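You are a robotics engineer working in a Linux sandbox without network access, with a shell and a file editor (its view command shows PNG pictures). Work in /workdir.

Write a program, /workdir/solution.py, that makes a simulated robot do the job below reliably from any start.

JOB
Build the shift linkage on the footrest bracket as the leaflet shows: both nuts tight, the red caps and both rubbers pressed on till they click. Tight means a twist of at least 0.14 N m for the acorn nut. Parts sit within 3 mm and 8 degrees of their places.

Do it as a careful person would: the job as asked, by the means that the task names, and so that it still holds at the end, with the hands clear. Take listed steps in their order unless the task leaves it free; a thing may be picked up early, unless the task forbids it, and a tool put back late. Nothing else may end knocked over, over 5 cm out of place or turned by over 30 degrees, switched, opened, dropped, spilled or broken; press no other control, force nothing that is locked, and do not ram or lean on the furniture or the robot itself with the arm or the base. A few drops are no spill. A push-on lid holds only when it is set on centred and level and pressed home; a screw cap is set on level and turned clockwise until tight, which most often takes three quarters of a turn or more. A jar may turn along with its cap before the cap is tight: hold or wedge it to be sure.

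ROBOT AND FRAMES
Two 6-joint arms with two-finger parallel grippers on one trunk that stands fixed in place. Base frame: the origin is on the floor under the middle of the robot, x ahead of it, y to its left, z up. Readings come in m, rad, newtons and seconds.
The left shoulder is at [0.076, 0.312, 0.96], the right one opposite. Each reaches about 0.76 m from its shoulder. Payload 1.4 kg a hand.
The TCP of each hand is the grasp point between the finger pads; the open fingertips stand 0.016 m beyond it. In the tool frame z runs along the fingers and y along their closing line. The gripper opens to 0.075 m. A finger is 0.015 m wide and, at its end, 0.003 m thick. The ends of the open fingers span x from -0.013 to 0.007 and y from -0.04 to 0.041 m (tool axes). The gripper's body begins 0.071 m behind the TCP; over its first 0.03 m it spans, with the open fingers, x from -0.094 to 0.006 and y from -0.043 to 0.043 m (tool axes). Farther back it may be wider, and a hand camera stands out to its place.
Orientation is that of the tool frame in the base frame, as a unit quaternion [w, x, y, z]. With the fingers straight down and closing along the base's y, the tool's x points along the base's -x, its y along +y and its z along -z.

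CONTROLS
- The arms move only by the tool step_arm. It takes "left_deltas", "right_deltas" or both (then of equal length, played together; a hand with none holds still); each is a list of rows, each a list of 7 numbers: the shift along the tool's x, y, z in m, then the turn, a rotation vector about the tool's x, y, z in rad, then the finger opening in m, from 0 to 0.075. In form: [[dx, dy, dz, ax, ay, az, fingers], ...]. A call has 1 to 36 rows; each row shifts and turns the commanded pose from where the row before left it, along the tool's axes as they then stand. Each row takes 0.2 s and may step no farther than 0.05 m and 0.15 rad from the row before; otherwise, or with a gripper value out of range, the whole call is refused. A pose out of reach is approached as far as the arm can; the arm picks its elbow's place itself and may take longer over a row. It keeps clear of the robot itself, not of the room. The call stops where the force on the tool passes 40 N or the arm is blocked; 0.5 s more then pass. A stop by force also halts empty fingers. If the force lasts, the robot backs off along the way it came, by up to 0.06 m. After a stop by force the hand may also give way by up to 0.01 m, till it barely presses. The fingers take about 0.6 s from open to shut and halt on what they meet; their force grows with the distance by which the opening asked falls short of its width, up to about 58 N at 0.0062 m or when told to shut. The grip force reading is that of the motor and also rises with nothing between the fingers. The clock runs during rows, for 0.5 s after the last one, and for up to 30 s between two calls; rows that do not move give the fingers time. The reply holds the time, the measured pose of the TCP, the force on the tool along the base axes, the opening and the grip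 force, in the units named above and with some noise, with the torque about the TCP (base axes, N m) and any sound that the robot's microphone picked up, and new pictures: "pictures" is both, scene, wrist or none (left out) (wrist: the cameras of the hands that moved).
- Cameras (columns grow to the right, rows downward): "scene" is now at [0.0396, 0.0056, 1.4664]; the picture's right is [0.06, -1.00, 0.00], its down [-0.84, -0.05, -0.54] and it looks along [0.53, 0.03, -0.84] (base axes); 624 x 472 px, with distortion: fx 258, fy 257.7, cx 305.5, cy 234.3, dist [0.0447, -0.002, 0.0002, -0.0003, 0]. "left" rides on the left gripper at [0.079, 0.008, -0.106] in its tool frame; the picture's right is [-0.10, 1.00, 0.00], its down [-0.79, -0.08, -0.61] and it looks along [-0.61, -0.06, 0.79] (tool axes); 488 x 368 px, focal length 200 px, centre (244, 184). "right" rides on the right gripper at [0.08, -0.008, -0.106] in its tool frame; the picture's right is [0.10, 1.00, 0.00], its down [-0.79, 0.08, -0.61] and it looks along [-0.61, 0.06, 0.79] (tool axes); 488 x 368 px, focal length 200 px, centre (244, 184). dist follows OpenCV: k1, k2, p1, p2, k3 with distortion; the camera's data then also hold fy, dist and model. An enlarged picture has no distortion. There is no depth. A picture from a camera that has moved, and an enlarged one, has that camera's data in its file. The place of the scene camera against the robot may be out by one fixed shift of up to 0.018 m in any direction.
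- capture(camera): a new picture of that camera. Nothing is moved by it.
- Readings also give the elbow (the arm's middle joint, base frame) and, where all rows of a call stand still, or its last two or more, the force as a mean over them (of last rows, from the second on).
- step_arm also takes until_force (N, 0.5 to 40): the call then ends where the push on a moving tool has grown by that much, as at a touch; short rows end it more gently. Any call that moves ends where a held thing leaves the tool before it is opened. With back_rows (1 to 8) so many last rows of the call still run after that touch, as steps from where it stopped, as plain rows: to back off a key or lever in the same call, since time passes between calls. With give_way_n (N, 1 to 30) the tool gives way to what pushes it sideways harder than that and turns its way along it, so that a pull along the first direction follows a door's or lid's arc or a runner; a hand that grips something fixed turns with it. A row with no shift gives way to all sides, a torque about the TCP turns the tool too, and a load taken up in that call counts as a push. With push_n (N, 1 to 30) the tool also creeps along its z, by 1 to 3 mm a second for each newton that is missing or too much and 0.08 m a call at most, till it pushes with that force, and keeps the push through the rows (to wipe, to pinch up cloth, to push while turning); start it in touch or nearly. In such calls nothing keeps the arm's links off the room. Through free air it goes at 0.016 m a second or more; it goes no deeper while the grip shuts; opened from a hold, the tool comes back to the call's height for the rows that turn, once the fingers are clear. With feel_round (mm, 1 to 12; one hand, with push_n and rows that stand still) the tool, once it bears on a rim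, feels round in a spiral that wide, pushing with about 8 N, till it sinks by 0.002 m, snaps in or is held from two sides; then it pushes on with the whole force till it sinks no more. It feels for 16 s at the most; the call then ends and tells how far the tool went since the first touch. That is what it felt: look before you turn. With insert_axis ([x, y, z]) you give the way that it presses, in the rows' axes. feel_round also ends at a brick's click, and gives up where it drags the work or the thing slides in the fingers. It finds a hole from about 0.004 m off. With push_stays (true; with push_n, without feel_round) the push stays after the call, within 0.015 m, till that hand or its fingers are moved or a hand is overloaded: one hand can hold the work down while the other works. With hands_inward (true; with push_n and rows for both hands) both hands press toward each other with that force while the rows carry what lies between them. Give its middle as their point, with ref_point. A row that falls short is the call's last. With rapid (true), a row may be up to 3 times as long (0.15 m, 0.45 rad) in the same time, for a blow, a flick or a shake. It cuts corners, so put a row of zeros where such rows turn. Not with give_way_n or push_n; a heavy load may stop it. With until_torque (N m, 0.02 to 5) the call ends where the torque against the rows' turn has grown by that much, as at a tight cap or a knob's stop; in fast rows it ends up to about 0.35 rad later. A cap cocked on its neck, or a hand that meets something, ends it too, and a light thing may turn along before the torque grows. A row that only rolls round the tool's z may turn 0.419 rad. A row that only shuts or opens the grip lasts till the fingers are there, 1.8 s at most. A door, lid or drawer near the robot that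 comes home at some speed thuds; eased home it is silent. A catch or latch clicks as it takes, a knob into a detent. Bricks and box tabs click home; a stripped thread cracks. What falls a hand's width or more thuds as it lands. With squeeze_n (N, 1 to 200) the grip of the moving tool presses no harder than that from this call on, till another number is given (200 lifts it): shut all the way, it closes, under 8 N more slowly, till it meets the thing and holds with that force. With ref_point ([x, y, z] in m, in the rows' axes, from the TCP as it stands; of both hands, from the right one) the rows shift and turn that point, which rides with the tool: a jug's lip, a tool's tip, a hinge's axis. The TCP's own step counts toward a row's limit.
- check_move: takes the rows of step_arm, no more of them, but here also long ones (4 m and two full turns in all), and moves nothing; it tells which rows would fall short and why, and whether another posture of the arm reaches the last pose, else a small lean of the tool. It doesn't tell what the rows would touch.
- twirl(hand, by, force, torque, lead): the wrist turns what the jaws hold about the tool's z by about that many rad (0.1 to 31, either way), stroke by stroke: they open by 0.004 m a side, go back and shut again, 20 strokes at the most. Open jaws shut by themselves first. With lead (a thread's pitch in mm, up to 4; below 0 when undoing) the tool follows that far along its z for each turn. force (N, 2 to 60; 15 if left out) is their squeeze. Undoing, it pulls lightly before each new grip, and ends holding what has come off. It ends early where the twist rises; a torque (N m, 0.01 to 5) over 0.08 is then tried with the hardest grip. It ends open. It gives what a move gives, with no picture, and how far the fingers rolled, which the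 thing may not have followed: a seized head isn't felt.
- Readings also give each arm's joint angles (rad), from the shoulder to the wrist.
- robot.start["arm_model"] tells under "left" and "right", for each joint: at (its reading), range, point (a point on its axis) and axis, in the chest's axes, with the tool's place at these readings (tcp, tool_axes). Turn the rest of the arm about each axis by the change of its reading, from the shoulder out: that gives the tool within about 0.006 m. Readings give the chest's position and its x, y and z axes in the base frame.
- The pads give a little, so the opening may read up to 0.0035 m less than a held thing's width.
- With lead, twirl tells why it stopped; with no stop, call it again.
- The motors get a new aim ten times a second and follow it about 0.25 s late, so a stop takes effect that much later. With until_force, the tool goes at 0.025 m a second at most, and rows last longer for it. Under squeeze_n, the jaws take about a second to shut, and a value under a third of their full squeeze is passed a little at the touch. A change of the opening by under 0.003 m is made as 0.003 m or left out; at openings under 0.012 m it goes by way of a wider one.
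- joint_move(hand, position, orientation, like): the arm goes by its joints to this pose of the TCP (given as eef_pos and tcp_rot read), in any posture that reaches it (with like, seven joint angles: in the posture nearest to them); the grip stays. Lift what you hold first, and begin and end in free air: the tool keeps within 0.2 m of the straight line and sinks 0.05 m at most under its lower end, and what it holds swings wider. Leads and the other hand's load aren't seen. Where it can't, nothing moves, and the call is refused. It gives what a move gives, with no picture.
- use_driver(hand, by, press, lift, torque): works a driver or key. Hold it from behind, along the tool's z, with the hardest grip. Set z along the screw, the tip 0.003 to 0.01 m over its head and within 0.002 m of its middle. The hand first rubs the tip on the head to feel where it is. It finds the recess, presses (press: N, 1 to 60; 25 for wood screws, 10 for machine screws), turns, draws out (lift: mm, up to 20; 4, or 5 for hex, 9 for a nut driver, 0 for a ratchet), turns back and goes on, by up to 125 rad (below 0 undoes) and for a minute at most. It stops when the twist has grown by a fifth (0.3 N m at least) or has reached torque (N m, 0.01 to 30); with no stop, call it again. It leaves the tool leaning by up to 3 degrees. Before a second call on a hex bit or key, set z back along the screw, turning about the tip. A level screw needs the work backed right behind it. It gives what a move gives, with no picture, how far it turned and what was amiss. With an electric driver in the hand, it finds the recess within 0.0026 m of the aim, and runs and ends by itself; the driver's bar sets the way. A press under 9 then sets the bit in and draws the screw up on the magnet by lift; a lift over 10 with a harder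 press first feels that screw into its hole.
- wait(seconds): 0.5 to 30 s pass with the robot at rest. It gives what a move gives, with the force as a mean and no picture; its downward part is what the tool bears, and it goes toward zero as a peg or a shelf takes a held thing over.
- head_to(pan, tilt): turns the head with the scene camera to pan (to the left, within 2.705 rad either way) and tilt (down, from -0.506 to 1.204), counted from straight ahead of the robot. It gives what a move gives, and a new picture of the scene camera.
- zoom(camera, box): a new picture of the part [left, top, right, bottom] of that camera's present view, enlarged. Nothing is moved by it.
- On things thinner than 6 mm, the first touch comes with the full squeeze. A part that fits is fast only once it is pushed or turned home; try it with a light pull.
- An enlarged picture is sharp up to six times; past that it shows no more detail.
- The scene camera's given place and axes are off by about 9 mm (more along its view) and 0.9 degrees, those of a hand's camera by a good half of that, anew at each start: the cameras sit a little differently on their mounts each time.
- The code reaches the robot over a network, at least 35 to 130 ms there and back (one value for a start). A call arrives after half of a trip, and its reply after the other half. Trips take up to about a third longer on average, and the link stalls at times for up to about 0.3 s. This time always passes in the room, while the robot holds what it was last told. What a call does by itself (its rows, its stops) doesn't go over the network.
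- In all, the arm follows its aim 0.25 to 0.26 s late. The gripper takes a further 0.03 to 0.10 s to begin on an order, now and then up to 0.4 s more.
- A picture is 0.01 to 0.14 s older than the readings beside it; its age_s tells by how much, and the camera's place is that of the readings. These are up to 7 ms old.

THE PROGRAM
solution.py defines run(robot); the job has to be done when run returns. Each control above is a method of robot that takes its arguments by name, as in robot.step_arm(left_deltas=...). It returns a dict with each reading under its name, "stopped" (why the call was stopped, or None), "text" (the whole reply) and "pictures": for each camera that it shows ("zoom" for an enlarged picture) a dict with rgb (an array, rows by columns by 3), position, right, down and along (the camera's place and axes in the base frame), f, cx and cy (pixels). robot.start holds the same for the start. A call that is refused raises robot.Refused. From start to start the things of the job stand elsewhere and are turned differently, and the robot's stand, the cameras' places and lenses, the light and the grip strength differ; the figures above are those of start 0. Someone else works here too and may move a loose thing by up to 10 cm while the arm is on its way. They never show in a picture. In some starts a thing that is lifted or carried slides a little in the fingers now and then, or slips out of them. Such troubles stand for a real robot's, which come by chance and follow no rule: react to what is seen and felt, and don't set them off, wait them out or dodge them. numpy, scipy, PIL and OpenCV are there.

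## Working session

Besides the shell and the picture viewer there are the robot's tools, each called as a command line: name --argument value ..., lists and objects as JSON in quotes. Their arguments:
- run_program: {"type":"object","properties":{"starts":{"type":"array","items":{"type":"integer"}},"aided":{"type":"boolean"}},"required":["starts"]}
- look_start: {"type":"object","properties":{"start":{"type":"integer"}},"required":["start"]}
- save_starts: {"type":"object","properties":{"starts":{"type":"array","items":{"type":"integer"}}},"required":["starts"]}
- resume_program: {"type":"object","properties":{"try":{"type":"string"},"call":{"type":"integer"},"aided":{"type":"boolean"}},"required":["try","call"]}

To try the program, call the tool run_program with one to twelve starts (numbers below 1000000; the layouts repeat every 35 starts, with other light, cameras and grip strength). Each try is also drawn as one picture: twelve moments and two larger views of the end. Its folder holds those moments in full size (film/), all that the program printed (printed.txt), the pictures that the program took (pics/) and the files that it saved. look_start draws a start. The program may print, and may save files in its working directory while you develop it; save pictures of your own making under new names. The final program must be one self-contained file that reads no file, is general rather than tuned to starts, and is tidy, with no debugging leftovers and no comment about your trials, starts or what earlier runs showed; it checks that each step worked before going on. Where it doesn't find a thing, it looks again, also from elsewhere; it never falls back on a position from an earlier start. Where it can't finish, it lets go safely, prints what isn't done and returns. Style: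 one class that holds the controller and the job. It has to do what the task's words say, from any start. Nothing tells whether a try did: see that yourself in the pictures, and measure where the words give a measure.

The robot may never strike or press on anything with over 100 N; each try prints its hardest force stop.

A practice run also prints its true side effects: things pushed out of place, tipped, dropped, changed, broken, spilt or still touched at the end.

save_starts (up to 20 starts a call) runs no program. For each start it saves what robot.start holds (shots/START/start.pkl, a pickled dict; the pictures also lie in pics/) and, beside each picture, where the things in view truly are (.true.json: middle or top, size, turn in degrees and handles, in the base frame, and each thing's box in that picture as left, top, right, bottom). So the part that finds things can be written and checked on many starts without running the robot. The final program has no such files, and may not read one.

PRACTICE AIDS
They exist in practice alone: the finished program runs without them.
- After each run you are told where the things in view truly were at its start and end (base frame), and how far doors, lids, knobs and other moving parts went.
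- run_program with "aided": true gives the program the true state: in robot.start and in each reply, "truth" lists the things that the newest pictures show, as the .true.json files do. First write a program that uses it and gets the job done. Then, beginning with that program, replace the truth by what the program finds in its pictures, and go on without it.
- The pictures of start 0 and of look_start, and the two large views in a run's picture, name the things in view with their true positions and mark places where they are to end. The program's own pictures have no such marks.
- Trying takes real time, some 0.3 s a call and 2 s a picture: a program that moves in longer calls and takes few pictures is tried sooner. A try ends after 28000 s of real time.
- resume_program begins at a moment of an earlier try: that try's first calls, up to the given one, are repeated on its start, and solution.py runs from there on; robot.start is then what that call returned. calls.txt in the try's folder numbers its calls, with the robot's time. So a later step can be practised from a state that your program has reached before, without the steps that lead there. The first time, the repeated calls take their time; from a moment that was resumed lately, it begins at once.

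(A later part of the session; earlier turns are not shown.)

```bash
cd /workdir; cat dev/lk.py dev/show.py dev/fg.py tmp/t3.py; cat dev/hooks.py | head -80; python3 dev/lk.py 053_start81 1355 1490 s | cut -c1-220
```

```text
# lk.py RUN a b : compact trace: one line per look with the moves before it
import sys,re,glob
run,a,b=sys.argv[1],int(sys.argv[2]),int(sys.argv[3]);mv=[];F=at=''
def c(s):return s.replace('-0.0','0').replace('0.0','0') if 0 else ' '.join('0' if abs(float(x))<.05 else x for x in s.split())
for l in open(sorted(glob.glob(f'/workdir/runs/{run}*/log.txt'))[0]):
    m=re.match(r' *(\d+) +(.*)',l)
    if not m or not a<=int(m[1])<=b or 'CHECKP' in l:continue
    n,l=m[1],re.sub(r'stops so far: \d+(, the hardest at \d+ N)?','',m[2])
    if m:=re.match(r'step . \d+ cmd \[(.*?)\] at \[(.*?)\] F \[(.*?)\] T \[.*?\] w (\S+)(.*)',l):
        mv.append(f'{float(m[1].split()[2]):.0f}'+(m[5].strip() and ' '+m[5].strip()[:70]));F=' '.join(f'{float(x):.0f}' for x in m[3].split())+' w'+m[4];at=m[2]
    elif l.startswith('look'):
        o=f"{n} dz {','.join(mv)} F {F} sc{l[8:12]}";mv=[]
        if m:=re.search(r'held (\S+) slid \[(.*?)\] at \[(.*?)\] tilt \[(.*?)\] yaw (\S+)( TRUE .*)?',l):o+=f" h{m[1]} [{c(m[3])}] t[{c(m[4])}] y{m[5]}"+(f" sl[{c(m[2])}]" if 's' in sys.argv[4:] else '')+(m[6] or '').replace('.0','').replace('TRUE','T')
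        else:o+=f' tcp[{at}]'+re.sub(r'.*?\]','',l,count=1)
        print(o)
    else:print(n,l[:170])
exec(open('/workdir/dev/common.py').read());src('c_parts')
def unpack(d):
    rgb=cv2.imdecode(d['jpg'],1);return make_view(dict(rgb=rgb,f=d['f'],cx=d['centre'][0]+.5,cy=d['centre'][1]+.5,position=[0,0,0],right=EX,down=EY,along=EZ))
def shape_of(k):return STATION if k=='station' else KINDS[k].shape
def overlay(l,vi,scale=1.25,dots=True):
    v=unpack(l['views'][vi]);M=l['mount'];C=moved(hand_screens(l['width']),inv(M))
    P=[(shape_of(k),inv(M if r else l['T']@M)@T,r) for k,T,r,_ in l['targets']]
    it=[(outline(v,s,T,C+[(a,b,.15) for a,b,_ in P if b is not T],spacing=6)[1],(255,0,255) if r else(0,255,0) if s is STATION else(0,255,255)) for s,T,r in P]
    im=draw(v,it if dots else [],scale);cv2.putText(im,str(l['n']),(4,16),0,.6,(255,255,0),2);return im
if __name__=='__main__':
    L=pickle.load(open(f'/workdir/runs/{sys.argv[1]}/looks.pkl','rb'));ims=[]
    for a in sys.argv[2:]:
        n=int(a.strip('wr'));l=min(L,key=lambda l:abs(l['n']-n));ims.append(overlay(l,0 if 'w' in a else -1,1.25 if len(sys.argv)>6 else 1.6,'r' not in a))
    save('a.png',tile(ims,3 if len(ims)>4 else min(2,len(ims))))
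# fg.py run:checkpoint ... : redo the survey after a checkpoint, list candidates of the troubled kind, draw the best
__name__='x';exec(open('/workdir/dev/ff.py').read());exec(open('/workdir/tmp/t3.py').read().split('\n',1)[1]);ims=[];_rate=rate
for a in sys.argv[1:]:
    r,key=a.split(':');n=pickle.load(open(f'/workdir/runs/{r}/checks.pkl','rb'))[key][0];F=fitter(r,key);h=[h for h in pickle.load(open(f'/workdir/runs/{r}/heads.pkl','rb')) if h['n']>n][0]
    F.first_scene=overview([unpack(v) for v in F.first['views']],F.first['head']);V=[unpack(v) for v in h['views']];F.head=h['head'];F.head_views=lambda:V;F.park=lambda a:0;R=[];t0=time.time()
    def rate(p,*a):_rate(p,*a);R.append(p)
    F.survey();sc=overview(V,F.head)
    for kind in F.troubled:
        T=[t for t in h['things'] if NAMES.get(t['name'])==kind];c=lambda p:apply(p.pose,(p.shape.points.max(0)+p.shape.points.min(0))/2)
        def err(p):t=min(T,key=lambda t:np.linalg.norm(np.array(t['centre'])*1000-h['S']-c(p)));return f"{p.merit:.2f} t{np.arccos(min(1,p.pose[2,2]))/DEG:.0f}/{t['tilt']} e{np.linalg.norm(np.array(t['centre'])*1000-h['S']-c(p)):.0f}"
        P=sorted([p for p in R if p.kind==kind],key=lambda p:-p.merit);print(a,f'{time.time()-t0:.0f}s',[err(p) for p in F.loose if p.kind==kind],'|',[err(p) for p in P[:7]])
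        for p in [p for p in F.loose if p.kind==kind]:
            v=nearest_view(sc,p);u=project(v,apply(inv(F.head),c(p)));w=int(min(130,max(32,1.3*np.ptp(p.shape.points,axis=0).max())));k=160/w
            im=cv2.resize(cv2.getRectSubPix(v.rgb,(2*w,2*w),tuple(map(float,u))),(320,320),interpolation=cv2.INTER_CUBIC);im=(255*(im/255)**.7).astype(np.uint8)
            for q in outline(v,p.shape,inv(F.head)@p.pose)[1]:cv2.circle(im,tuple(((q-u+w)*k).round().astype(int)),1,(0,255,0),-1)
            ims.append(im)
save('a.png',tile(ims,min(4,len(ims))))
exec(open('/workdir/dev/common.py').read());src('c_parts','e_find','f_arm','g_plan','h_steps','i_ctrl')
def fitter(run,key):
    st=pickle.load(open(f'/workdir/runs/{run}/checks.pkl','rb'))[str(key)][1];F=Fitter.__new__(Fitter);F.__dict__.update(st)
    for p in [*F.loose,*F.built.values(),*[a.held for a in F.arms if a.held]]:
        p.shape=KINDS[p.kind].shape
        for k,v in vars(make_part(p.kind,p.pose)).items():vars(p).setdefault(k,v)
        if p.way is not None and not getattr(p.way,'fallen',0):p.way=min(KINDS[p.kind].ways,key=lambda w:abs(w.pose-p.way.pose).sum())
    vars(F).setdefault('missed',[]);F.update_maps();return F
import pickle,json,time,traceback,base64,zlib,copy as _copy
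np.set_printoptions(suppress=True,precision=2,linewidth=220)
U=np.array([1,1,1,DEG,DEG,DEG])
def fmt(v):return '['+' '.join(f'{x:.1f}' for x in np.ravel(v))+']'
LAST=[];_match=match
def match(views,carrier,doubt,mount,targets,screens=(),*a,**k):
    r=_match(views,carrier,doubt,mount,targets,screens,*a,**k)
    if targets[0].shape is STATION:LAST[:]=views,targets,r[0],screens
    return r
class Dev(Fitter):
    n=0;tag='';S=None;first=None
    def __init__(s,robot,state=None):
        s.looks=[];s.lines=[];s.things={};s.checks={};s.heads=[]
        if state is None:Fitter.__init__(s,robot)
        else:
            s.__dict__.update(pickle.loads(zlib.decompress(base64.b64decode(state))));s.robot=robot;s.clicks=0
            for p in [*s.loose,*s.built.values(),*[a.held for a in s.arms if a.held]]:
                p.shape=KINDS[p.kind].shape;p.astray=None;p.trust=getattr(p,'trust',0.);p.doubt=getattr(p,'doubt',{'lever':LOOSE_LEVER_DOUBT,'arm':SWIVEL_DOUBT}.get(p.kind))
                for k,v in vars(make_part(p.kind,p.pose)).items():vars(p).setdefault(k,v)
                if p.way is not None and not getattr(p.way,'fallen',0):p.way=min(KINDS[p.kind].ways,key=lambda w:abs(w.pose-p.way.pose).sum())
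            [vars(a).setdefault('score',0.) for a in s.arms];vars(s).setdefault('troubled',set());vars(s).setdefault('missed',[]);vars(s).setdefault('swings',0);s.first_scene=overview([unpack(v) for v in s.first['views']],s.first['head'])
            s.take_in(robot.start);s.update_maps()
    def note(s,*a):s.lines.append(f'{s.n:4d} '+' '.join(map(str,a)))
    def say(s,*a):s.note(*a);print(s.n,*a)
    def checkpoint(s,name):
        d={k:v for k,v in s.__dict__.items() if k not in('robot','looks','lines','checks','maps','seen','heads','call','truth','survey','first_scene','find')}
        d['readings']={k:v for k,v in s.readings.items() if k not in('pictures','text','arm_model','truth')}
        big=[s.first,s.clutter,s.things,*[x for K in KINDS.values() for x in(K.shape,*K.ways)],*[a.chain for a in s.arms]]
        s.checks[str(name)]=(s.n,_copy.deepcopy(d,{id(b):b for b in big}))
        if isinstance(name,str):s.note('CHECKPOINT',name)
    def call(s,name,**kw):
        s.n+=1;r=Fitter.call(s,name,**kw)
        if name not in('zoom','capture'):
            h=kw.get('hand') or('left' if 'left_deltas' in kw else 'right');rows=np.array(kw.get(h+'_deltas',[[0]*7]));a=s.arms[h=='right']
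            extra=[l for l in r['text'].split('\n') if not l.startswith(('time_s','left_','right_','chest','head pan','left joints','right joints','truth'))]
            s.note(name[:4],h[0],len(rows),'cmd',fmt(true_pose(a)[:3,:3]@rows[:,:3].sum(0)*1000),'at',fmt(true_pose(a)[:3,3]),'F',fmt(s.reading(a,'ft_force')),'T',s.reading(a,'torque'),'w',f"{s.reading(a,'width')*1000:.1f}/{s.reading(a,'grip_force'):.0f}",{k:v for k,v in kw.items() if 'deltas' not in k} or '',str(r['stopped'] or '')[:200],' '.join(extra)[:300])
        if r.get('truth'):
            s.truth=r['truth']
        return r
    def head_views(s):
        s.things={};call=s.call
        def spy(name,**kw):
            r=call(name,**kw)
            for t in r.get('truth') or []:s.things[t['name'],round(t['centre'][0],3),round(t['centre'][1],3)]=t
            return r
        s.call=spy
        try:V=Fitter.head_views(s)
        finally:del s.call
        if s.S is None and s.things:s.S=station_of({'truth':list(s.things.values())})
        s.heads.append(dict(n=s.n,views=[pack(v) for v in V],head=s.head,S=s.S,things=list(s.things.values()),built={k:(p.kind,p.pose) for k,p in s.built.items()}))
        if s.clutter is None:s.first=s.heads[-1]
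        return V
    def look(s,arm,part=None,close=True):
        T0=true_pose(arm);sc=Fitter.look(s,arm,part,close);V,tg,T,scr=LAST
        names=['station']+[p.kind for p in [*s.built.values(),*filter(None,[arm.held,part])]]
        s.looks.append(dict(n=s.n,hand=arm.hand,views=[pack(v) for v in V],T=T,mount=arm.mount,width=1000*s.reading(arm,'width'),targets=[(k,t.pose,t.riding,t.score) for k,t in zip(names,tg)],loose=bool(part)))
        o=f'    look sc {sc:.2f}/{tg[0].count} d {fmt(gap(T0,T)/U)} aim {aim_depth(arm):.1f}'
        if s.built:o+=' built '+' '.join(f'{p.score:.2f}' for p in s.built.values())
        if 'lever' in s.built:o+=f" lv {heading(s.built['lever'].pose)/DEG:.1f}"+(f"/{heading(s.built['shift arm'].pose)/DEG:.1f}" if 'shift arm' in s.built else '')
        if part:o+=f' {part.kind} {part.score:.2f} at {fmt(part.pose[:3,3])} {heading(part.pose)/DEG:.1f}'
        if arm.held:P=true_pose(arm)@arm.held.pose;o+=f' held {arm.held.score:.2f} slid {fmt(gap(arm.held.grip,arm.held.pose)/U)} at {fmt(P[:3,3])} tilt {fmt(P[:2,2]/DEG)} yaw {heading(P)/DEG:.1f}'
        s.note(o+s.truly(arm));s.checkpoint(s.n);return sc
    def truly(s,arm):
        if not arm.held or s.S is None:return ''
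        P=(true_pose(arm)@arm.held.pose)[:3,3];c=[t for t in getattr(s,'truth',[]) if NAMES.get(t['name'])==arm.held.kind]
        if not c:return ''
        t=min(c,key=lambda t:np.linalg.norm(np.array(t['centre'])*1000-s.S-P))
        return f" TRUE {fmt(np.array(t['centre'])*1000-s.S)} t{t['tilt']} y{t['yaw']+90}"
    def pick(s,part,plan):
        s.note('PICK',part.kind,plan.arm.hand,'cost',round(plan.cost,2),'relay' if plan.way else 'direct','from',fmt(part.pose[:3,3]),'z',fmt(plan.pick[:3,2]*10),'x',fmt(plan.pick[:3,0]*10),'place z',fmt(plan.place[:3,2]*10),'x',fmt(plan.place[:3,0]*10),'open',plan.opening)
        return Fitter.pick(s,part,plan)
    def place(s,step,plan):
        s.note('PLACE',step.name);Fitter.place(s,step,plan);b=s.built[step.name];s.note('BUILT',step.name,f'{b.score:.2f}',fmt(gap(s.seat(step),b.pose)/U),b.fast)
    def press_home(s,step):
        s.checkpoint('press '+step.name);s.note('PRESS',step.name);Fitter.press_home(s,step)
    def tap_on(s,arm,seat,height,enter,free):
        def spy(force):
            r=enter(force);s.note('TAP',force,r,fmt(arm.held.landing-height*EZ));return r
        return Fitter.tap_on(s,arm,seat,height,spy,free)
    def carry_out(s,step):
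1360 SURVEY rod 1.00 cap 1.82 cap 1.80 peg 1.61 t0.48 toe 1.54 t0.27 lever -2.3 shift arm -3.4
1360 TRUTH lev[10.0 29.0 54.0]t1y-2 was[-5.0 40.0 43.0]t0 arm[-24.0 -101.0 42.0]t0y2 nut[-5.0 40.0 54.0]t0 nut[-5.0 -100.0 54.0]t0
1360 PICK rod left cost 0.29 direct from [120.5 -9.8 15.9] z [3.4 1.7 -9.3] x [-0.6 9.8 1.6] place z [3.5 1.5 -9.3] x [-0.0 9.9 1.6] open 21.2
1363 dz -275 F -3 2 0 w22.7/0 sc0.63 tcp[102.1 -11.9 77.6] aim 0.0 built 0.00 0.66 0.77 0.10 0.64 0.00 lv -1.7/-3.4 rod 0.62 at [120.1 -10.0 16.2] 0.0
1366 dz -20 F -2 1 0 w22.7/0 sc0.64 tcp[104.5 -11.5 56.2] aim -2.1 built 0.00 0.63 0.90 0.08 0.36 0.00 lv -1.5/-3.4 rod 0.62 at [120.7 -9.9 16.0] 0.5
1369 dz -17 F -1 1 -0 w22.7/0 sc0.68 tcp[111.8 -13.5 38.4] aim -3.2 built 0.00 0.63 0.00 0.00 0.00 0.00 lv -1.3/-3.4 rod 0.65 at [121.1 -9.8 15.9] 0.7
1372 dz 0 F -2 1 -0 w22.7/0 sc0.59 tcp[115.2 -12.0 39.1] aim -3.2 built 0.00 0.67 0.00 0.05 0.00 0.00 lv -1.2/-3.4 rod 0.65 at [121.1 -9.9 15.8] 0.7
1377 dz -9,-0,-1 F -4 2 -0 w22.7/0 sc0.66 tcp[118.7 -12.2 30.6] aim -1.3 built 0.00 0.78 0.00 0.10 0.00 0.00 lv -1.1/-3.4 rod 0.65 at [121.2 -9.8 15.7] 0.8
1380 dz 0 {'squeeze_n': 45} F -0 1 1 w5.9/56 sc0.62 tcp[118.7 -10.9 29.9] aim -2.1 built 0.00 0.75 0.00 0.12 0.00 0.00 lv -1.0/-3.4 rod 0.62 at [122.5 -9.6 15.5] 0.8
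1383 dz 25 F 0 0 -1 w5.9/56 sc0.53 h0.62 [118.1 -8.7 29.0] t[0.9 0.1] y0.5 sl[0 0.3 0.2 -0.1 -0.1 -0.1] T [117 -8 34] t2 y0
1383 PLACE rod
1386 dz 54 F -0 1 -0 w5.9/56 sc0.68 h0.60 [-42.8 -26.4 86.2] t[-0.5 0.1] y-2.8 sl[0.1 0.4 -0.1 -0.1 -0.1 -0.2] T [-42 -27 89] t0 y-3
1389 dz -19 F -1 0 -0 w5.9/55 sc0.80 h0.65 [-49.7 -29.7 66.0] t[-0.3 4.4] y-0.5 sl[0.1 0.4 -0.1 -0.1 -0.5 -0.2] T [-50 -29 69] t4 y-1
1392 dz 1 F -0 0 -1 w5.9/56 sc0.77 h0.65 [-49.7 -28.4 65.4] t[-0.3 4.6] y-0.4 sl[0.1 0.4 -0.1 -0.1 -0.7 -0.2] T [-50 -28 68] t4 y-1
1395 dz -3 F -2 2 -0 w5.9/56 sc0.82 h0.65 [-50.4 -27.8 63.1] t[0.1 4.9] y-0.3 sl[0.1 0.4 -0.1 -0.1 -1.0 -0.2] T [-51 -28 66] t4 y-1
1398 dz -3 F -0 0 -0 w5.9/56 sc0.76 h0.62 [-50.3 -27.7 60.0] t[0.1 5.1] y-0.5 sl[0.1 0.4 0 -0.1 -1.2 -0.2] T [-51 -28 63] t4 y-1
1401 dz -3 F -0 1 -1 w5.9/55 sc0.77 h0.62 [-49.3 -28.2 57.7] t[-0.1 5.1] y-0.3 sl[0.1 0.3 0 -0.1 -1.1 -0.2] T [-50 -28 61] t4 y0
1401 TAP 4 True [0.9 -0.5 -6.4]
1404 dz -1 F -1 1 -1 w5.9/56 sc0.75 h0.57 [-50.2 -26.8 55.8] t[0.2 4.7] y0.0 sl[0.1 0.3 0 -0.1 -1.2 -0.2] T [-50 -27 59] t4 y0
1407 dz 0 F 1 1 0 w5.9/56 sc0.75 h0.62 [-49.7 -26.5 56.3] t[0 4.5] y0.3 sl[0.1 0.3 0 -0.1 -1.2 -0.2] T [-50 -26 59] t3 y0
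1410 dz 0 F 1 -1 -1 w5.9/56 sc0.78 h0.61 [-49.3 -26.8 55.7] t[0 4.1] y0.5 sl[0.1 0.4 0 -0.1 -1.0 -0.2] T [-50 -26 58] t3 y0
1413 dz -1 F -1 1 -0 w5.9/56 sc0.79 h0.61 [-49.2 -27.3 57.1] t[-0.3 3.0] y0.5 sl[0.1 0.3 0 -0.1 -1.1 -0.2] T [-50 -27 60] t2 y0
1416 dz -2 F -1 2 1 w5.9/56 sc0.76 h0.62 [-49.1 -27.3 57.5] t[-0.4 2.6] y0.3 sl[0.1 0.3 0 -0.1 -1.0 -0.2] T [-49 -27 60] t2 y0
1419 dz -3 F 0 1 3 w5.9/56 sc0.78 h0.60 [-49.1 -27.3 57.1] t[-0.3 2.8] y0.2 sl[0.1 0.2 0 -0.1 -1.4 -0.2] T [-49 -27 60] t2 y0
1422 dz -3 F 1 0 2 w5.9/56 sc0.79 h0.58 [-49.0 -27.4 56.5] t[-0.4 3.2] y0.1 sl[0.1 0.2 0 -0.1 -1.8 -0.3] T [-49 -27 59] t3 y0
1425 dz -3 F 0 -0 3 w5.9/56 sc0.72 h0.56 [-49.1 -27.7 54.8] t[-0.6 4.6] y-0.2 sl[0 0.1 0 -0.1 -2.9 -0.3] T [-49 -27 58] t4 y0
1428 dz -2 F 0 0 2 w5.9/56 sc0.73 h0.55 [-49.2 -27.7 54.7] t[-0.3 4.8] y-0.3 sl[-0.1 0.1 0 -0.1 -3.3 -0.3] T [-49 -27 57] t4 y0
1428 TAP 4 False [0.4 -0.1 2.8]
1432 dz 10,5 F 2 -0 -0 w5.9/56 sc0.72 h0.51 [-48.9 -27.8 50.8] t[-1.5 6.2] y-0.7 sl[0.7 0.1 1.2 -1.4 -4.9 -0.5] T [-50 -27 57] t4 y0
1439 dz 5,-1,-1,-1,-1 F 1 -0 0 w5.9/56 sc0.70 h0.62 [-49.5 -26.8 57.4] t[0 -0.1] y0.9 sl[1.2 0.4 1.4 -1.5 -1.1 -0.4] T [-51 -27 64] t2 y0
1445 dz 0,1,1,0 F 2 0 -2 w5.9/56 sc0.72 h0.59 [-49.5 -27.6 55.6] t[-0.2 4.3] y0.1 sl[1.2 0.5 1.4 -1.5 -1.3 -0.3] T [-51 -27 62] t6 y-1
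1448 dz -1 F 1 1 -0 w5.9/56 sc0.72 h0.59 [-49.5 -27.7 56.2] t[-0.4 3.9] y0.1 sl[1.2 0.5 1.4 -1.5 -1.2 -0.3] T [-51 -27 63] t5 y-1
1451 dz -1 F 1 0 -2 w5.9/56 sc0.74 h0.59 [-49.7 -27.4 56.0] t[0 3.3] y-0.1 sl[1.2 0.5 1.4 -1.5 -1.2 -0.3] T [-51 -27 62] t5 y-1
1454 dz -3 F 0 2 -2 w5.9/56 sc0.70 h0.59 [-49.9 -27.5 55.1] t[0.2 2.5] y-0.3 sl[1.2 0.5 1.4 -1.5 -1.1 -0.3] T [-51 -27 62] t4 y-1
1457 dz -3 F 2 -0 0 w5.9/56 sc0.70 h0.57 [-50.0 -27.5 54.8] t[0.2 2.5] y-0.3 sl[1.2 0.5 1.4 -1.5 -1.1 -0.3] T [-51 -27 61] t4 y-1
1460 dz -2 F -1 1 -0 w5.9/56 sc0.75 h0.55 [-51.3 -26.9 53.4] t[0.7 2.2] y-0.4 sl[1.2 0.5 1.4 -1.5 -1.1 -0.2] T [-53 -27 59] t4 y-2
1463 dz -2 F 2 -0 -0 w5.9/56 sc0.77 h0.54 [-51.4 -26.9 51.5] t[0.6 2.3] y-0.5 sl[1.2 0.6 1.4 -1.5 -1.1 -0.2] T [-53 -27 58] t4 y-2
1463 TAP 7 True [-2.1 0.5 -3.5]
1466 dz -4 F 0 1 2 w5.9/56 sc0.76 h0.54 [-51.6 -26.9 51.5] t[0.4 2.0] y-0.5 sl[1.1 0.5 1.4 -1.5 -1.7 -0.3] T [-53 -27 58] t4 y-2
1469 dz -4 F -1 1 4 w5.9/56 sc0.81 h0.51 [-51.7 -27.4 49.0] t[0.2 3.6] y-0.7 sl[0.7 0.3 1.3 -1.5 -4.5 -0.3] T [-53 -27 55] t6 y-2
1472 dz -6 F 1 1 5 w5.9/56 sc0.76 h0.58 [-52.1 -27.5 48.2] t[0.3 4.0] y-0.7 sl[0.3 0 1.2 -1.5 -6.7 -0.5] T [-53 -27 54] t7 y-2
1475 dz -6 F -1 2 8 w5.9/56 sc0.73 h0.58 [-52.3 -27.5 48.2] t[0.4 4.0] y-0.7 sl[0 -0.1 1.2 -1.5 -8.5 -0.5] T [-53 -27 54] t7 y-2
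1478 dz -6 F -1 -0 11 w5.9/56 sc0.72 h0.58 [-52.3 -27.5 48.4] t[0.6 3.9] y-0.7 sl[-0.2 -0.1 1.1 -1.4 -10.0 -0.6] T [-53 -27 54] t7 y-2
1481 dz -6 F -2 2 11 w5.9/57 sc0.71 h0.54 [-52.3 -27.5 48.5] t[0.4 3.8] y-0.7 sl[-0.5 -0.1 1.0 -1.4 -12.0 -0.6] T [-53 -27 54] t8 y-2
1483 dz  F -2 2 11 w5.9/57 sc0.71 h0.58 [-52.2 -27.5 48.5] t[0.4 4.1] y-0.7 sl[-0.5 -0.1 1.0 -1.4 -12.3 -0.6] T [-53 -27 54] t8 y-2
1483 SAID rod: an eye of the rod has missed its pin
1488 dz 28,25,-24 F -3 2 0 w5.9/56 sc0.56 h0.63 [124.0 -15.8 47.1] t[-0.9 12.8] y-4.2 sl[-0.5 0 1.0 -1.4 -12.5 -0.6] T [122 -14 55] t16 y-6
```

```bash
cd /workdir; sed -n 200,356p src/e_find.py; grep -h -A1 "SURVEY.*shift arm" runs/05[0-3]_start*/log.txt | grep -v '^--' | paste - - | grep "SURVEY rod" | sed -E 's/.*(lever -?[0-9.]+ shift arm -?[0-9.]+).*(lev\[[^]]*\]t[0-9]+y-?[0-9]+).*(arm\[[^]]*\]t[0-9]+y-?[0-9]+)(.*)/\1 \2 \3/' | awk '{printf "%s/%s:%s  ", $5, $NF, $(NF-1)} END {print ""}' | cut -c1-3000
```

```text
    depth = np.maximum.accumulate(bulky(strange & ~yellow) | (x > 200) & (abs(y) > 500), axis=1).cumsum(1)
    heights = np.where(depth > 0, np.minimum(10 + 1.8 * depth, 270), MAT_LEVEL)
    return np.maximum(heights, np.where(bulky(strange) | (abs(y) > 432) & (x > -170), 50, MAT_LEVEL)).astype(np.int16)


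def stencil(plan, shape, T):
    """Weights that take the mean inside a shape less the mean round it, and their corner in the plan view."""
    mask = silhouette(plan, shape, inv(plan.pose) @ T)
    x, y, width, height = cv2.boundingRect(mask)
    mask = np.pad(mask[y:y + height, x:x + width], 6)
    ring = grown(mask, 6) - grown(mask, 1)
    return (mask / max(mask.sum(), 1) - ring / max(ring.sum(), 1)).astype(np.float32), np.array([x, y]) - 6


def best_fit(plan, tint, shape, T, reach):
    """The greatest contrast of a shape in a tint map when it is shifted by up to reach, and its pose there."""
    weights, corner = stencil(plan, shape, T)
    size = np.array(weights.shape[::-1]) + 2 * reach
    patch = cv2.warpAffine(tint, np.c_[np.eye(2), reach - corner], tuple(map(int, size)), flags=cv2.INTER_NEAREST)
    _, contrast, _, best = cv2.minMaxLoc(cv2.matchTemplate(patch, weights, cv2.TM_CCORR))
    scale = (plan.pose[2, 3] - apply(T, shape.points.mean(0))[2]) / plan.f
    return contrast, pose([*(np.array(best) - reach) * [scale, -scale], 0]) @ T


def candidates(plan, tint, kind, ways, count):
    """Parts at the likeliest few places on the tray and the mat."""
    shape, found = KINDS[kind].shape, []
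    for way in ways:
        radius = np.linalg.norm(apply(way.pose, shape.points)[:, :2], axis=1).max()
        span = np.pi if way.lying else 2 * np.pi / (1 if way.fallen else KINDS[kind].symmetry)
        for x, y, yaw in product((-65, 155), (-330, -110, 110, 330), np.arange(0, span, min(6 / radius, 0.35))):
            found.append((*best_fit(plan, tint, shape, pose([x, y, -1]) @ turn(EZ, yaw) @ way.pose, 112), way))
    parts = []
    for contrast, T, way in sorted(found, key=lambda item: -item[0]):
        spot = apply(T, shape.points.mean(0))
        near = sum(np.linalg.norm(middle_of(part) - spot) < 25 for part in parts)
        if len(parts) < count and near < count / 3 and contrast > 0.2:
            T = raised(T, ground_level(*spot[:2]) + 1)
            parts.append(make_part(kind, best_fit(plan, tint, shape, T, 8)[1], way))
    return parts


def end_for_end(part):
    """The pose of a part that is turned round about the upright through its middle."""
    middle = apply(part.pose, (part.shape.points.min(0) + part.shape.points.max(0)) / 2)
    return pose(middle) @ turn(EZ, np.pi) @ pose(-middle) @ part.pose


def end_tones(view, T, radii):
    """Tones on rings round the origin of a part at T; None if that end of it is not seen."""
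    pixels = project(view, apply(T, [np.c_[circle(radius), np.zeros(32)] for radius in radii])).astype(np.float32)
    if unit(inv(T)[:3, 3])[2] > -0.28 or not in_frame(view, pixels).all():
        return None
    return cv2.remap(view.tones, pixels, None, cv2.INTER_LINEAR).mean(2)


def hollowness(view, part, T):
    """Above zero if the end at the origin of a two-ended part at T is shaded like a hole, below if it is even."""
    if part.kind == "cap":
        tones = end_tones(view, T, [1, 2, 4.8, 5.8])
        return 0 if tones is None else np.clip(2.5 * (0.94 - tones[:2].mean() / tones[2:].mean()), -0.3, 0.3)
    bore = np.linalg.norm(part.shape.points[:, :2], axis=1).min()
    tones = end_tones(view, T, bore * np.array([0.3, 0.5, 0.7, 0.85]))
    return 0 if tones is None else np.clip((tones.std() - 5.7) / 15, -0.15, 0.15)


def right_way_round(part, view, camera, screens=()):
    """Fits a lying part both ways round and keeps the likelier; earlier views count through its trust."""
    fits = [best_of(fits_of(part, T @ pose(np.outer([-4, -2, 0, 2, 4], EZ)), [view], camera, screens))
            for T in (part.pose, end_for_end(part))]
    kept, turned = (fit.score + hollowness(view, part, inv(camera) @ fit.pose) for fit in fits)
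    trust = part.trust / 2 + kept - turned
    best = fits[0] if trust >= 0 else fits[1]
    part.pose, part.trust = best.pose, abs(trust)
    return best


def overview(views, camera):
    """What one camera shows of the bench: a wide view first, then close ones."""
    plan = plan_view(views, camera, PLAN_AREA)
    return Record(close=views[1:], camera=camera, plan=plan, tints=tint_maps(plan))


def nearest_view(scene, part):
    spot = apply(inv(scene.camera), middle_of(part))
    return min(scene.close, key=lambda view: np.linalg.norm(project(view, spot) - view.size / 2))


def rate(part, scene, tint, ground=None):
    """Fits a loose part to the close views, and to the ground if that is given; its merit counts edges and tint."""
    view = nearest_view(scene, part)
    if ground is not None:
        part.pose = grounded(part, ground, scene.camera)
    if not part.way.lying or part.way.fallen and not part.merit:
        options = {"yaws": np.r_[-0.1, 0.1, np.arange(0, 6.2, 0.17)]} if part.way.fallen else {}
        guesses = [part.pose, *sweep_part(view, scene.camera, part, (), 9, **options)]
        best = best_of(fits_of(part, guesses, scene.close, scene.camera))
        part.pose = best.pose
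    if part.way.lying:
        best = right_way_round(part, view, scene.camera)
    if ground is not None:
        part.pose = grounded(part, ground, scene.camera)
    part.merit = best.score + best_fit(scene.plan, tint, part.shape, part.pose, 2)[0]
    if part.way.fallen:
        askew = np.ptp(part.shape.points, axis=0).max() * min(np.arccos(part.pose[2, 2]), 1)
        strayed = abs(np.arccos(part.pose[2, 2]) - np.arccos(part.way.pose[2, 2])) > 0.45
        part.merit -= 1 if strayed or askew < 7 else 0.05
    if part.kind == "cap" and (ground is not None or part.way.fallen):
        T = inv(scene.camera) @ part.pose
        part.merit += hollowness(view, part, T) - hollowness(view, part, T @ pose(13 * EZ) @ turn(EX, np.pi)) / 2


def find_heading(scene, part, count, built):
    """Finds how far a part has swung on its stud, starting from so many turns of heading."""
    back = inv(scene.camera)
    screens = moved([(FIXTURES, EYE, 0.15)] + [(p.shape, p.pose, 0.15) for p in built if p is not part], back)
    swept = sweep(nearest_view(scene, part), part.shape, back @ part.pose @ turns(count), 2, screens, keep=3)
    fits = [target(part.shape, part.pose @ turn(EZ, heading(inv(back @ part.pose) @ T)), SWIVEL_DOUBT) for T in swept]
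    for fit in fits:
        match(scene.close, scene.camera, spread(0, 0), EYE, [fit], screens, (4, 3, 2))
    if fits and best_of(fits).score > 0.4:
        part.pose = best_of(fits).pose


def terrain(parts):
    """Heights of the fixtures and of some parts, a little narrowed."""
    things = [(FIXTURES, EYE)] + [(part.shape, part.pose) for part in parts]
    return cv2.erode(height_maps(things, np.full(MAP_SIZE[::-1], MAT_LEVEL, np.int16))[0], np.ones((9, 9)))[None]


def grounded(part, ground, camera):
    """A part's pose, slid along the line of sight to the lowest place at which it is clear of the ground."""
    poses = pose(np.outer(np.arange(-30, 90, 0.5), unit(camera[:3, 3] - middle_of(part)))) @ part.pose
    return poses[np.argmax(overhead(ground, apply(poses, part.shape.points[::2]), 0).min(1) > -0.2)]


def novelty(scene, first):
    """How much each spot has changed since the first scene, other than by a part being taken from there."""
    difference = np.log(scene.plan.tones / first.plan.tones)
    shading = cv2.medianBlur(np.clip(128 + 200 * difference, 0, 255).astype(np.uint8), 61)
    difference -= (shading.astype(np.float32) - 128) / 200
    bared = grown(first.tints["any"], 2) * (1 - scene.tints["any"]) * (1 - cover(scene, FIXTURES, EYE))
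    return ramp(np.linalg.norm(cv2.blur(difference, (3, 3)), axis=2), 0.08, 0.4) * (1 - bared)


def cover(scene, shape, T):
    return grown(silhouette(scene.plan, shape, inv(scene.plan.pose) @ T), 3)


def free_tint(scene, kind, parts, new):
    """The tint map for a kind of part, without the known parts, the leaflet and the fixtures, but with what is new."""
    taken = grown(bulky(scene.tints["any"] > 0.5), 3) | cover(scene, FIXTURES, EYE)
    taken[:28] = taken[-28:] = 1
    tint = np.where(taken, new, 1) * scene.tints.get(kind, np.maximum(scene.tints["any"], new))
    for part in parts:
        tint *= 1 - cover(scene, part.shape, part.pose)
    return tint.astype(np.float32)
0.7/42.0]t0y0:-100.0  0.8/42.0]t0y0:-100.0  2.9/42.0]t0y2:-101.0  3.0/42.0]t0y2:-101.0  0.0/42.0]t0y0:-100.0  -0.2/42.0]t0y0:-100.0  -0.5/42.0]t0y-1:-99.0  0.8/42.0]t0y0:-100.0  0.9/42.0]t0y0:-100.0  2.8/42.0]t0y2:-101.0  2.9/42.0]t0y2:-101.0  1.5/42.0]t0y0:-100.0  1.5/42.0]t0y0:-100.0  0.7/42.0]t0y-1:-100.0  1.2/42.0]t0y0:-100.0  1.4/42.0]t0y0:-100.0  0.8/42.0]t0y-1:-100.0  1.7/42.0]t0y1:-100.0  1.7/42.0]t0y1:-100.0  1.7/42.0]t0y1:-100.0  1.7/42.0]t0y1:-100.0  1.6/42.0]t0y1:-100.0  1.6/42.0]t0y1:-100.0  1.6/42.0]t0y1:-100.0  1.6/42.0]t0y1:-100.0  1.6/42.0]t0y1:-100.0  1.6/42.0]t0y1:-100.0  1.6/42.0]t0y1:-100.0  1.6/42.0]t0y1:-100.0  1.6/42.0]t0y1:-100.0  1.6/42.0]t0y1:-100.0  1.6/42.0]t0y1:-100.0  1.6/42.0]t0y1:-100.0  1.6/42.0]t0y1:-100.0  1.6/42.0]t0y1:-100.0  1.6/42.0]t0y1:-100.0  0.1/42.0]t0y-1:-100.0  0.1/42.0]t0y-1:-100.0  0.5/42.0]t0y2:-101.0  2.2/42.0]t0y2:-101.0  1.3/42.0]t0y0:-100.0  0.7/42.0]t0y0:-100.0  2.0/42.0]t0y1:-100.0  2.0/42.0]t0y1:-100.0  0.2/42.0]t0y0:-100.0  0.2/42.0]t0y0:-100.0  1.6/42.0]t0y2:-101.0  1.6/42.0]t0y1:-100.0  1.6/42.0]t0y1:-100.0  1.0/42.0]t0y0:-99.0  0.9/42.0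]t0y0:-99.0  1.0/42.0]t0y0:-100.0  0.9/42.0]t0y0:-100.0  -0.7/42.0]t0y-1:-99.0  3.8/42.0]t0y3:-101.0  3.9/42.0]t0y3:-101.0  2.7/42.0]t0y0:-100.0  0.9/42.0]t0y0:-100.0  0.9/42.0]t0y0:-100.0  0.9/42.0]t0y0:-100.0  0.9/42.0]t0y0:-100.0  0.3/42.0]t0y0:-100.0  0.3/42.0]t0y0:-100.0  -0.5/42.0]t0y-1:-100.0  0.7/42.0]t0y-1:-100.0  0.7/42.0]t0y-1:-100.0  0.6/42.0]t0y-1:-100.0  0.7/42.0]t0y-1:-100.0  1.4/42.0]t0y0:-100.0  1.4/42.0]t0y0:-100.0  -1.0/42.0]t0y-2:-100.0  -0.3/42.0]t0y-1:-99.0  -0.3/42.0]t0y-1:-99.0  -0.9/42.0]t0y-2:-99.0  1.0/42.0]t0y0:-100.0  1.3/42.0]t0y0:-100.0  0.6/42.0]t0y-1:-100.0  -1.5/42.0]t0y-2:-99.0  -1.3/42.0]t0y-2:-99.0  -1.0/42.0]t0y2:-101.0  -1.0/42.0]t0y2:-101.0  1.4/42.0]t0y1:-100.0  1.4/42.0]t0y0:-100.0  3.1/42.0]t0y2:-100.0  3.1/42.0]t0y2:-100.0  0.5/42.0]t0y0:-100.0  0.6/42.0]t0y0:-100.0  0.6/42.0]t0y0:-100.0  2.3/42.0]t0y1:-101.0  2.3/42.0]t0y1:-101.0  1.2/42.0]t0y0:-100.0  1.2/42.0]t0y0:-100.0  3.1/42.0]t0y2:-101.0  0.2/42.0]t0y-1:-100.0  0.1/42.0]t0y-1:-99.0  1.9/42.0]t0y1:-100.0  1.9/42.0]t0y1:-100.0  0.5/42.0]t0y-1:-100.0  1.5/42.0]t0y0:-100.0  0.6/42.0]t0y-1:-100.0  0.9/42.0]t0y0:-100.0  0.9/42.0]t0y-1:-100.0  0.2/42.0]t0y-1:-100.0  1.2/42.0]t0y0:-100.0  1.2/42.0]t0y0:-100.0  3.2/42.0]t0y2:-101.0  3.3/42.0]t0y2:-101.0  -0.0/42.0]t0y0:-100.0  -0.1/42.0]t0y0:-100.0  0.7/42.0]t0y0:-100.0  0.5/42.0]t0y0:-100.0  0.5/42.0]t0y0:-99.0  0.6/42.0]t0y0:-99.0  -2.5/42.0]t0y-3:-99.0  -2.6/42.0]t0y-3:-99.0  -3.3/42.0]t0y2:-101.0  -3.4/42.0]t0y2:-101.0  
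```

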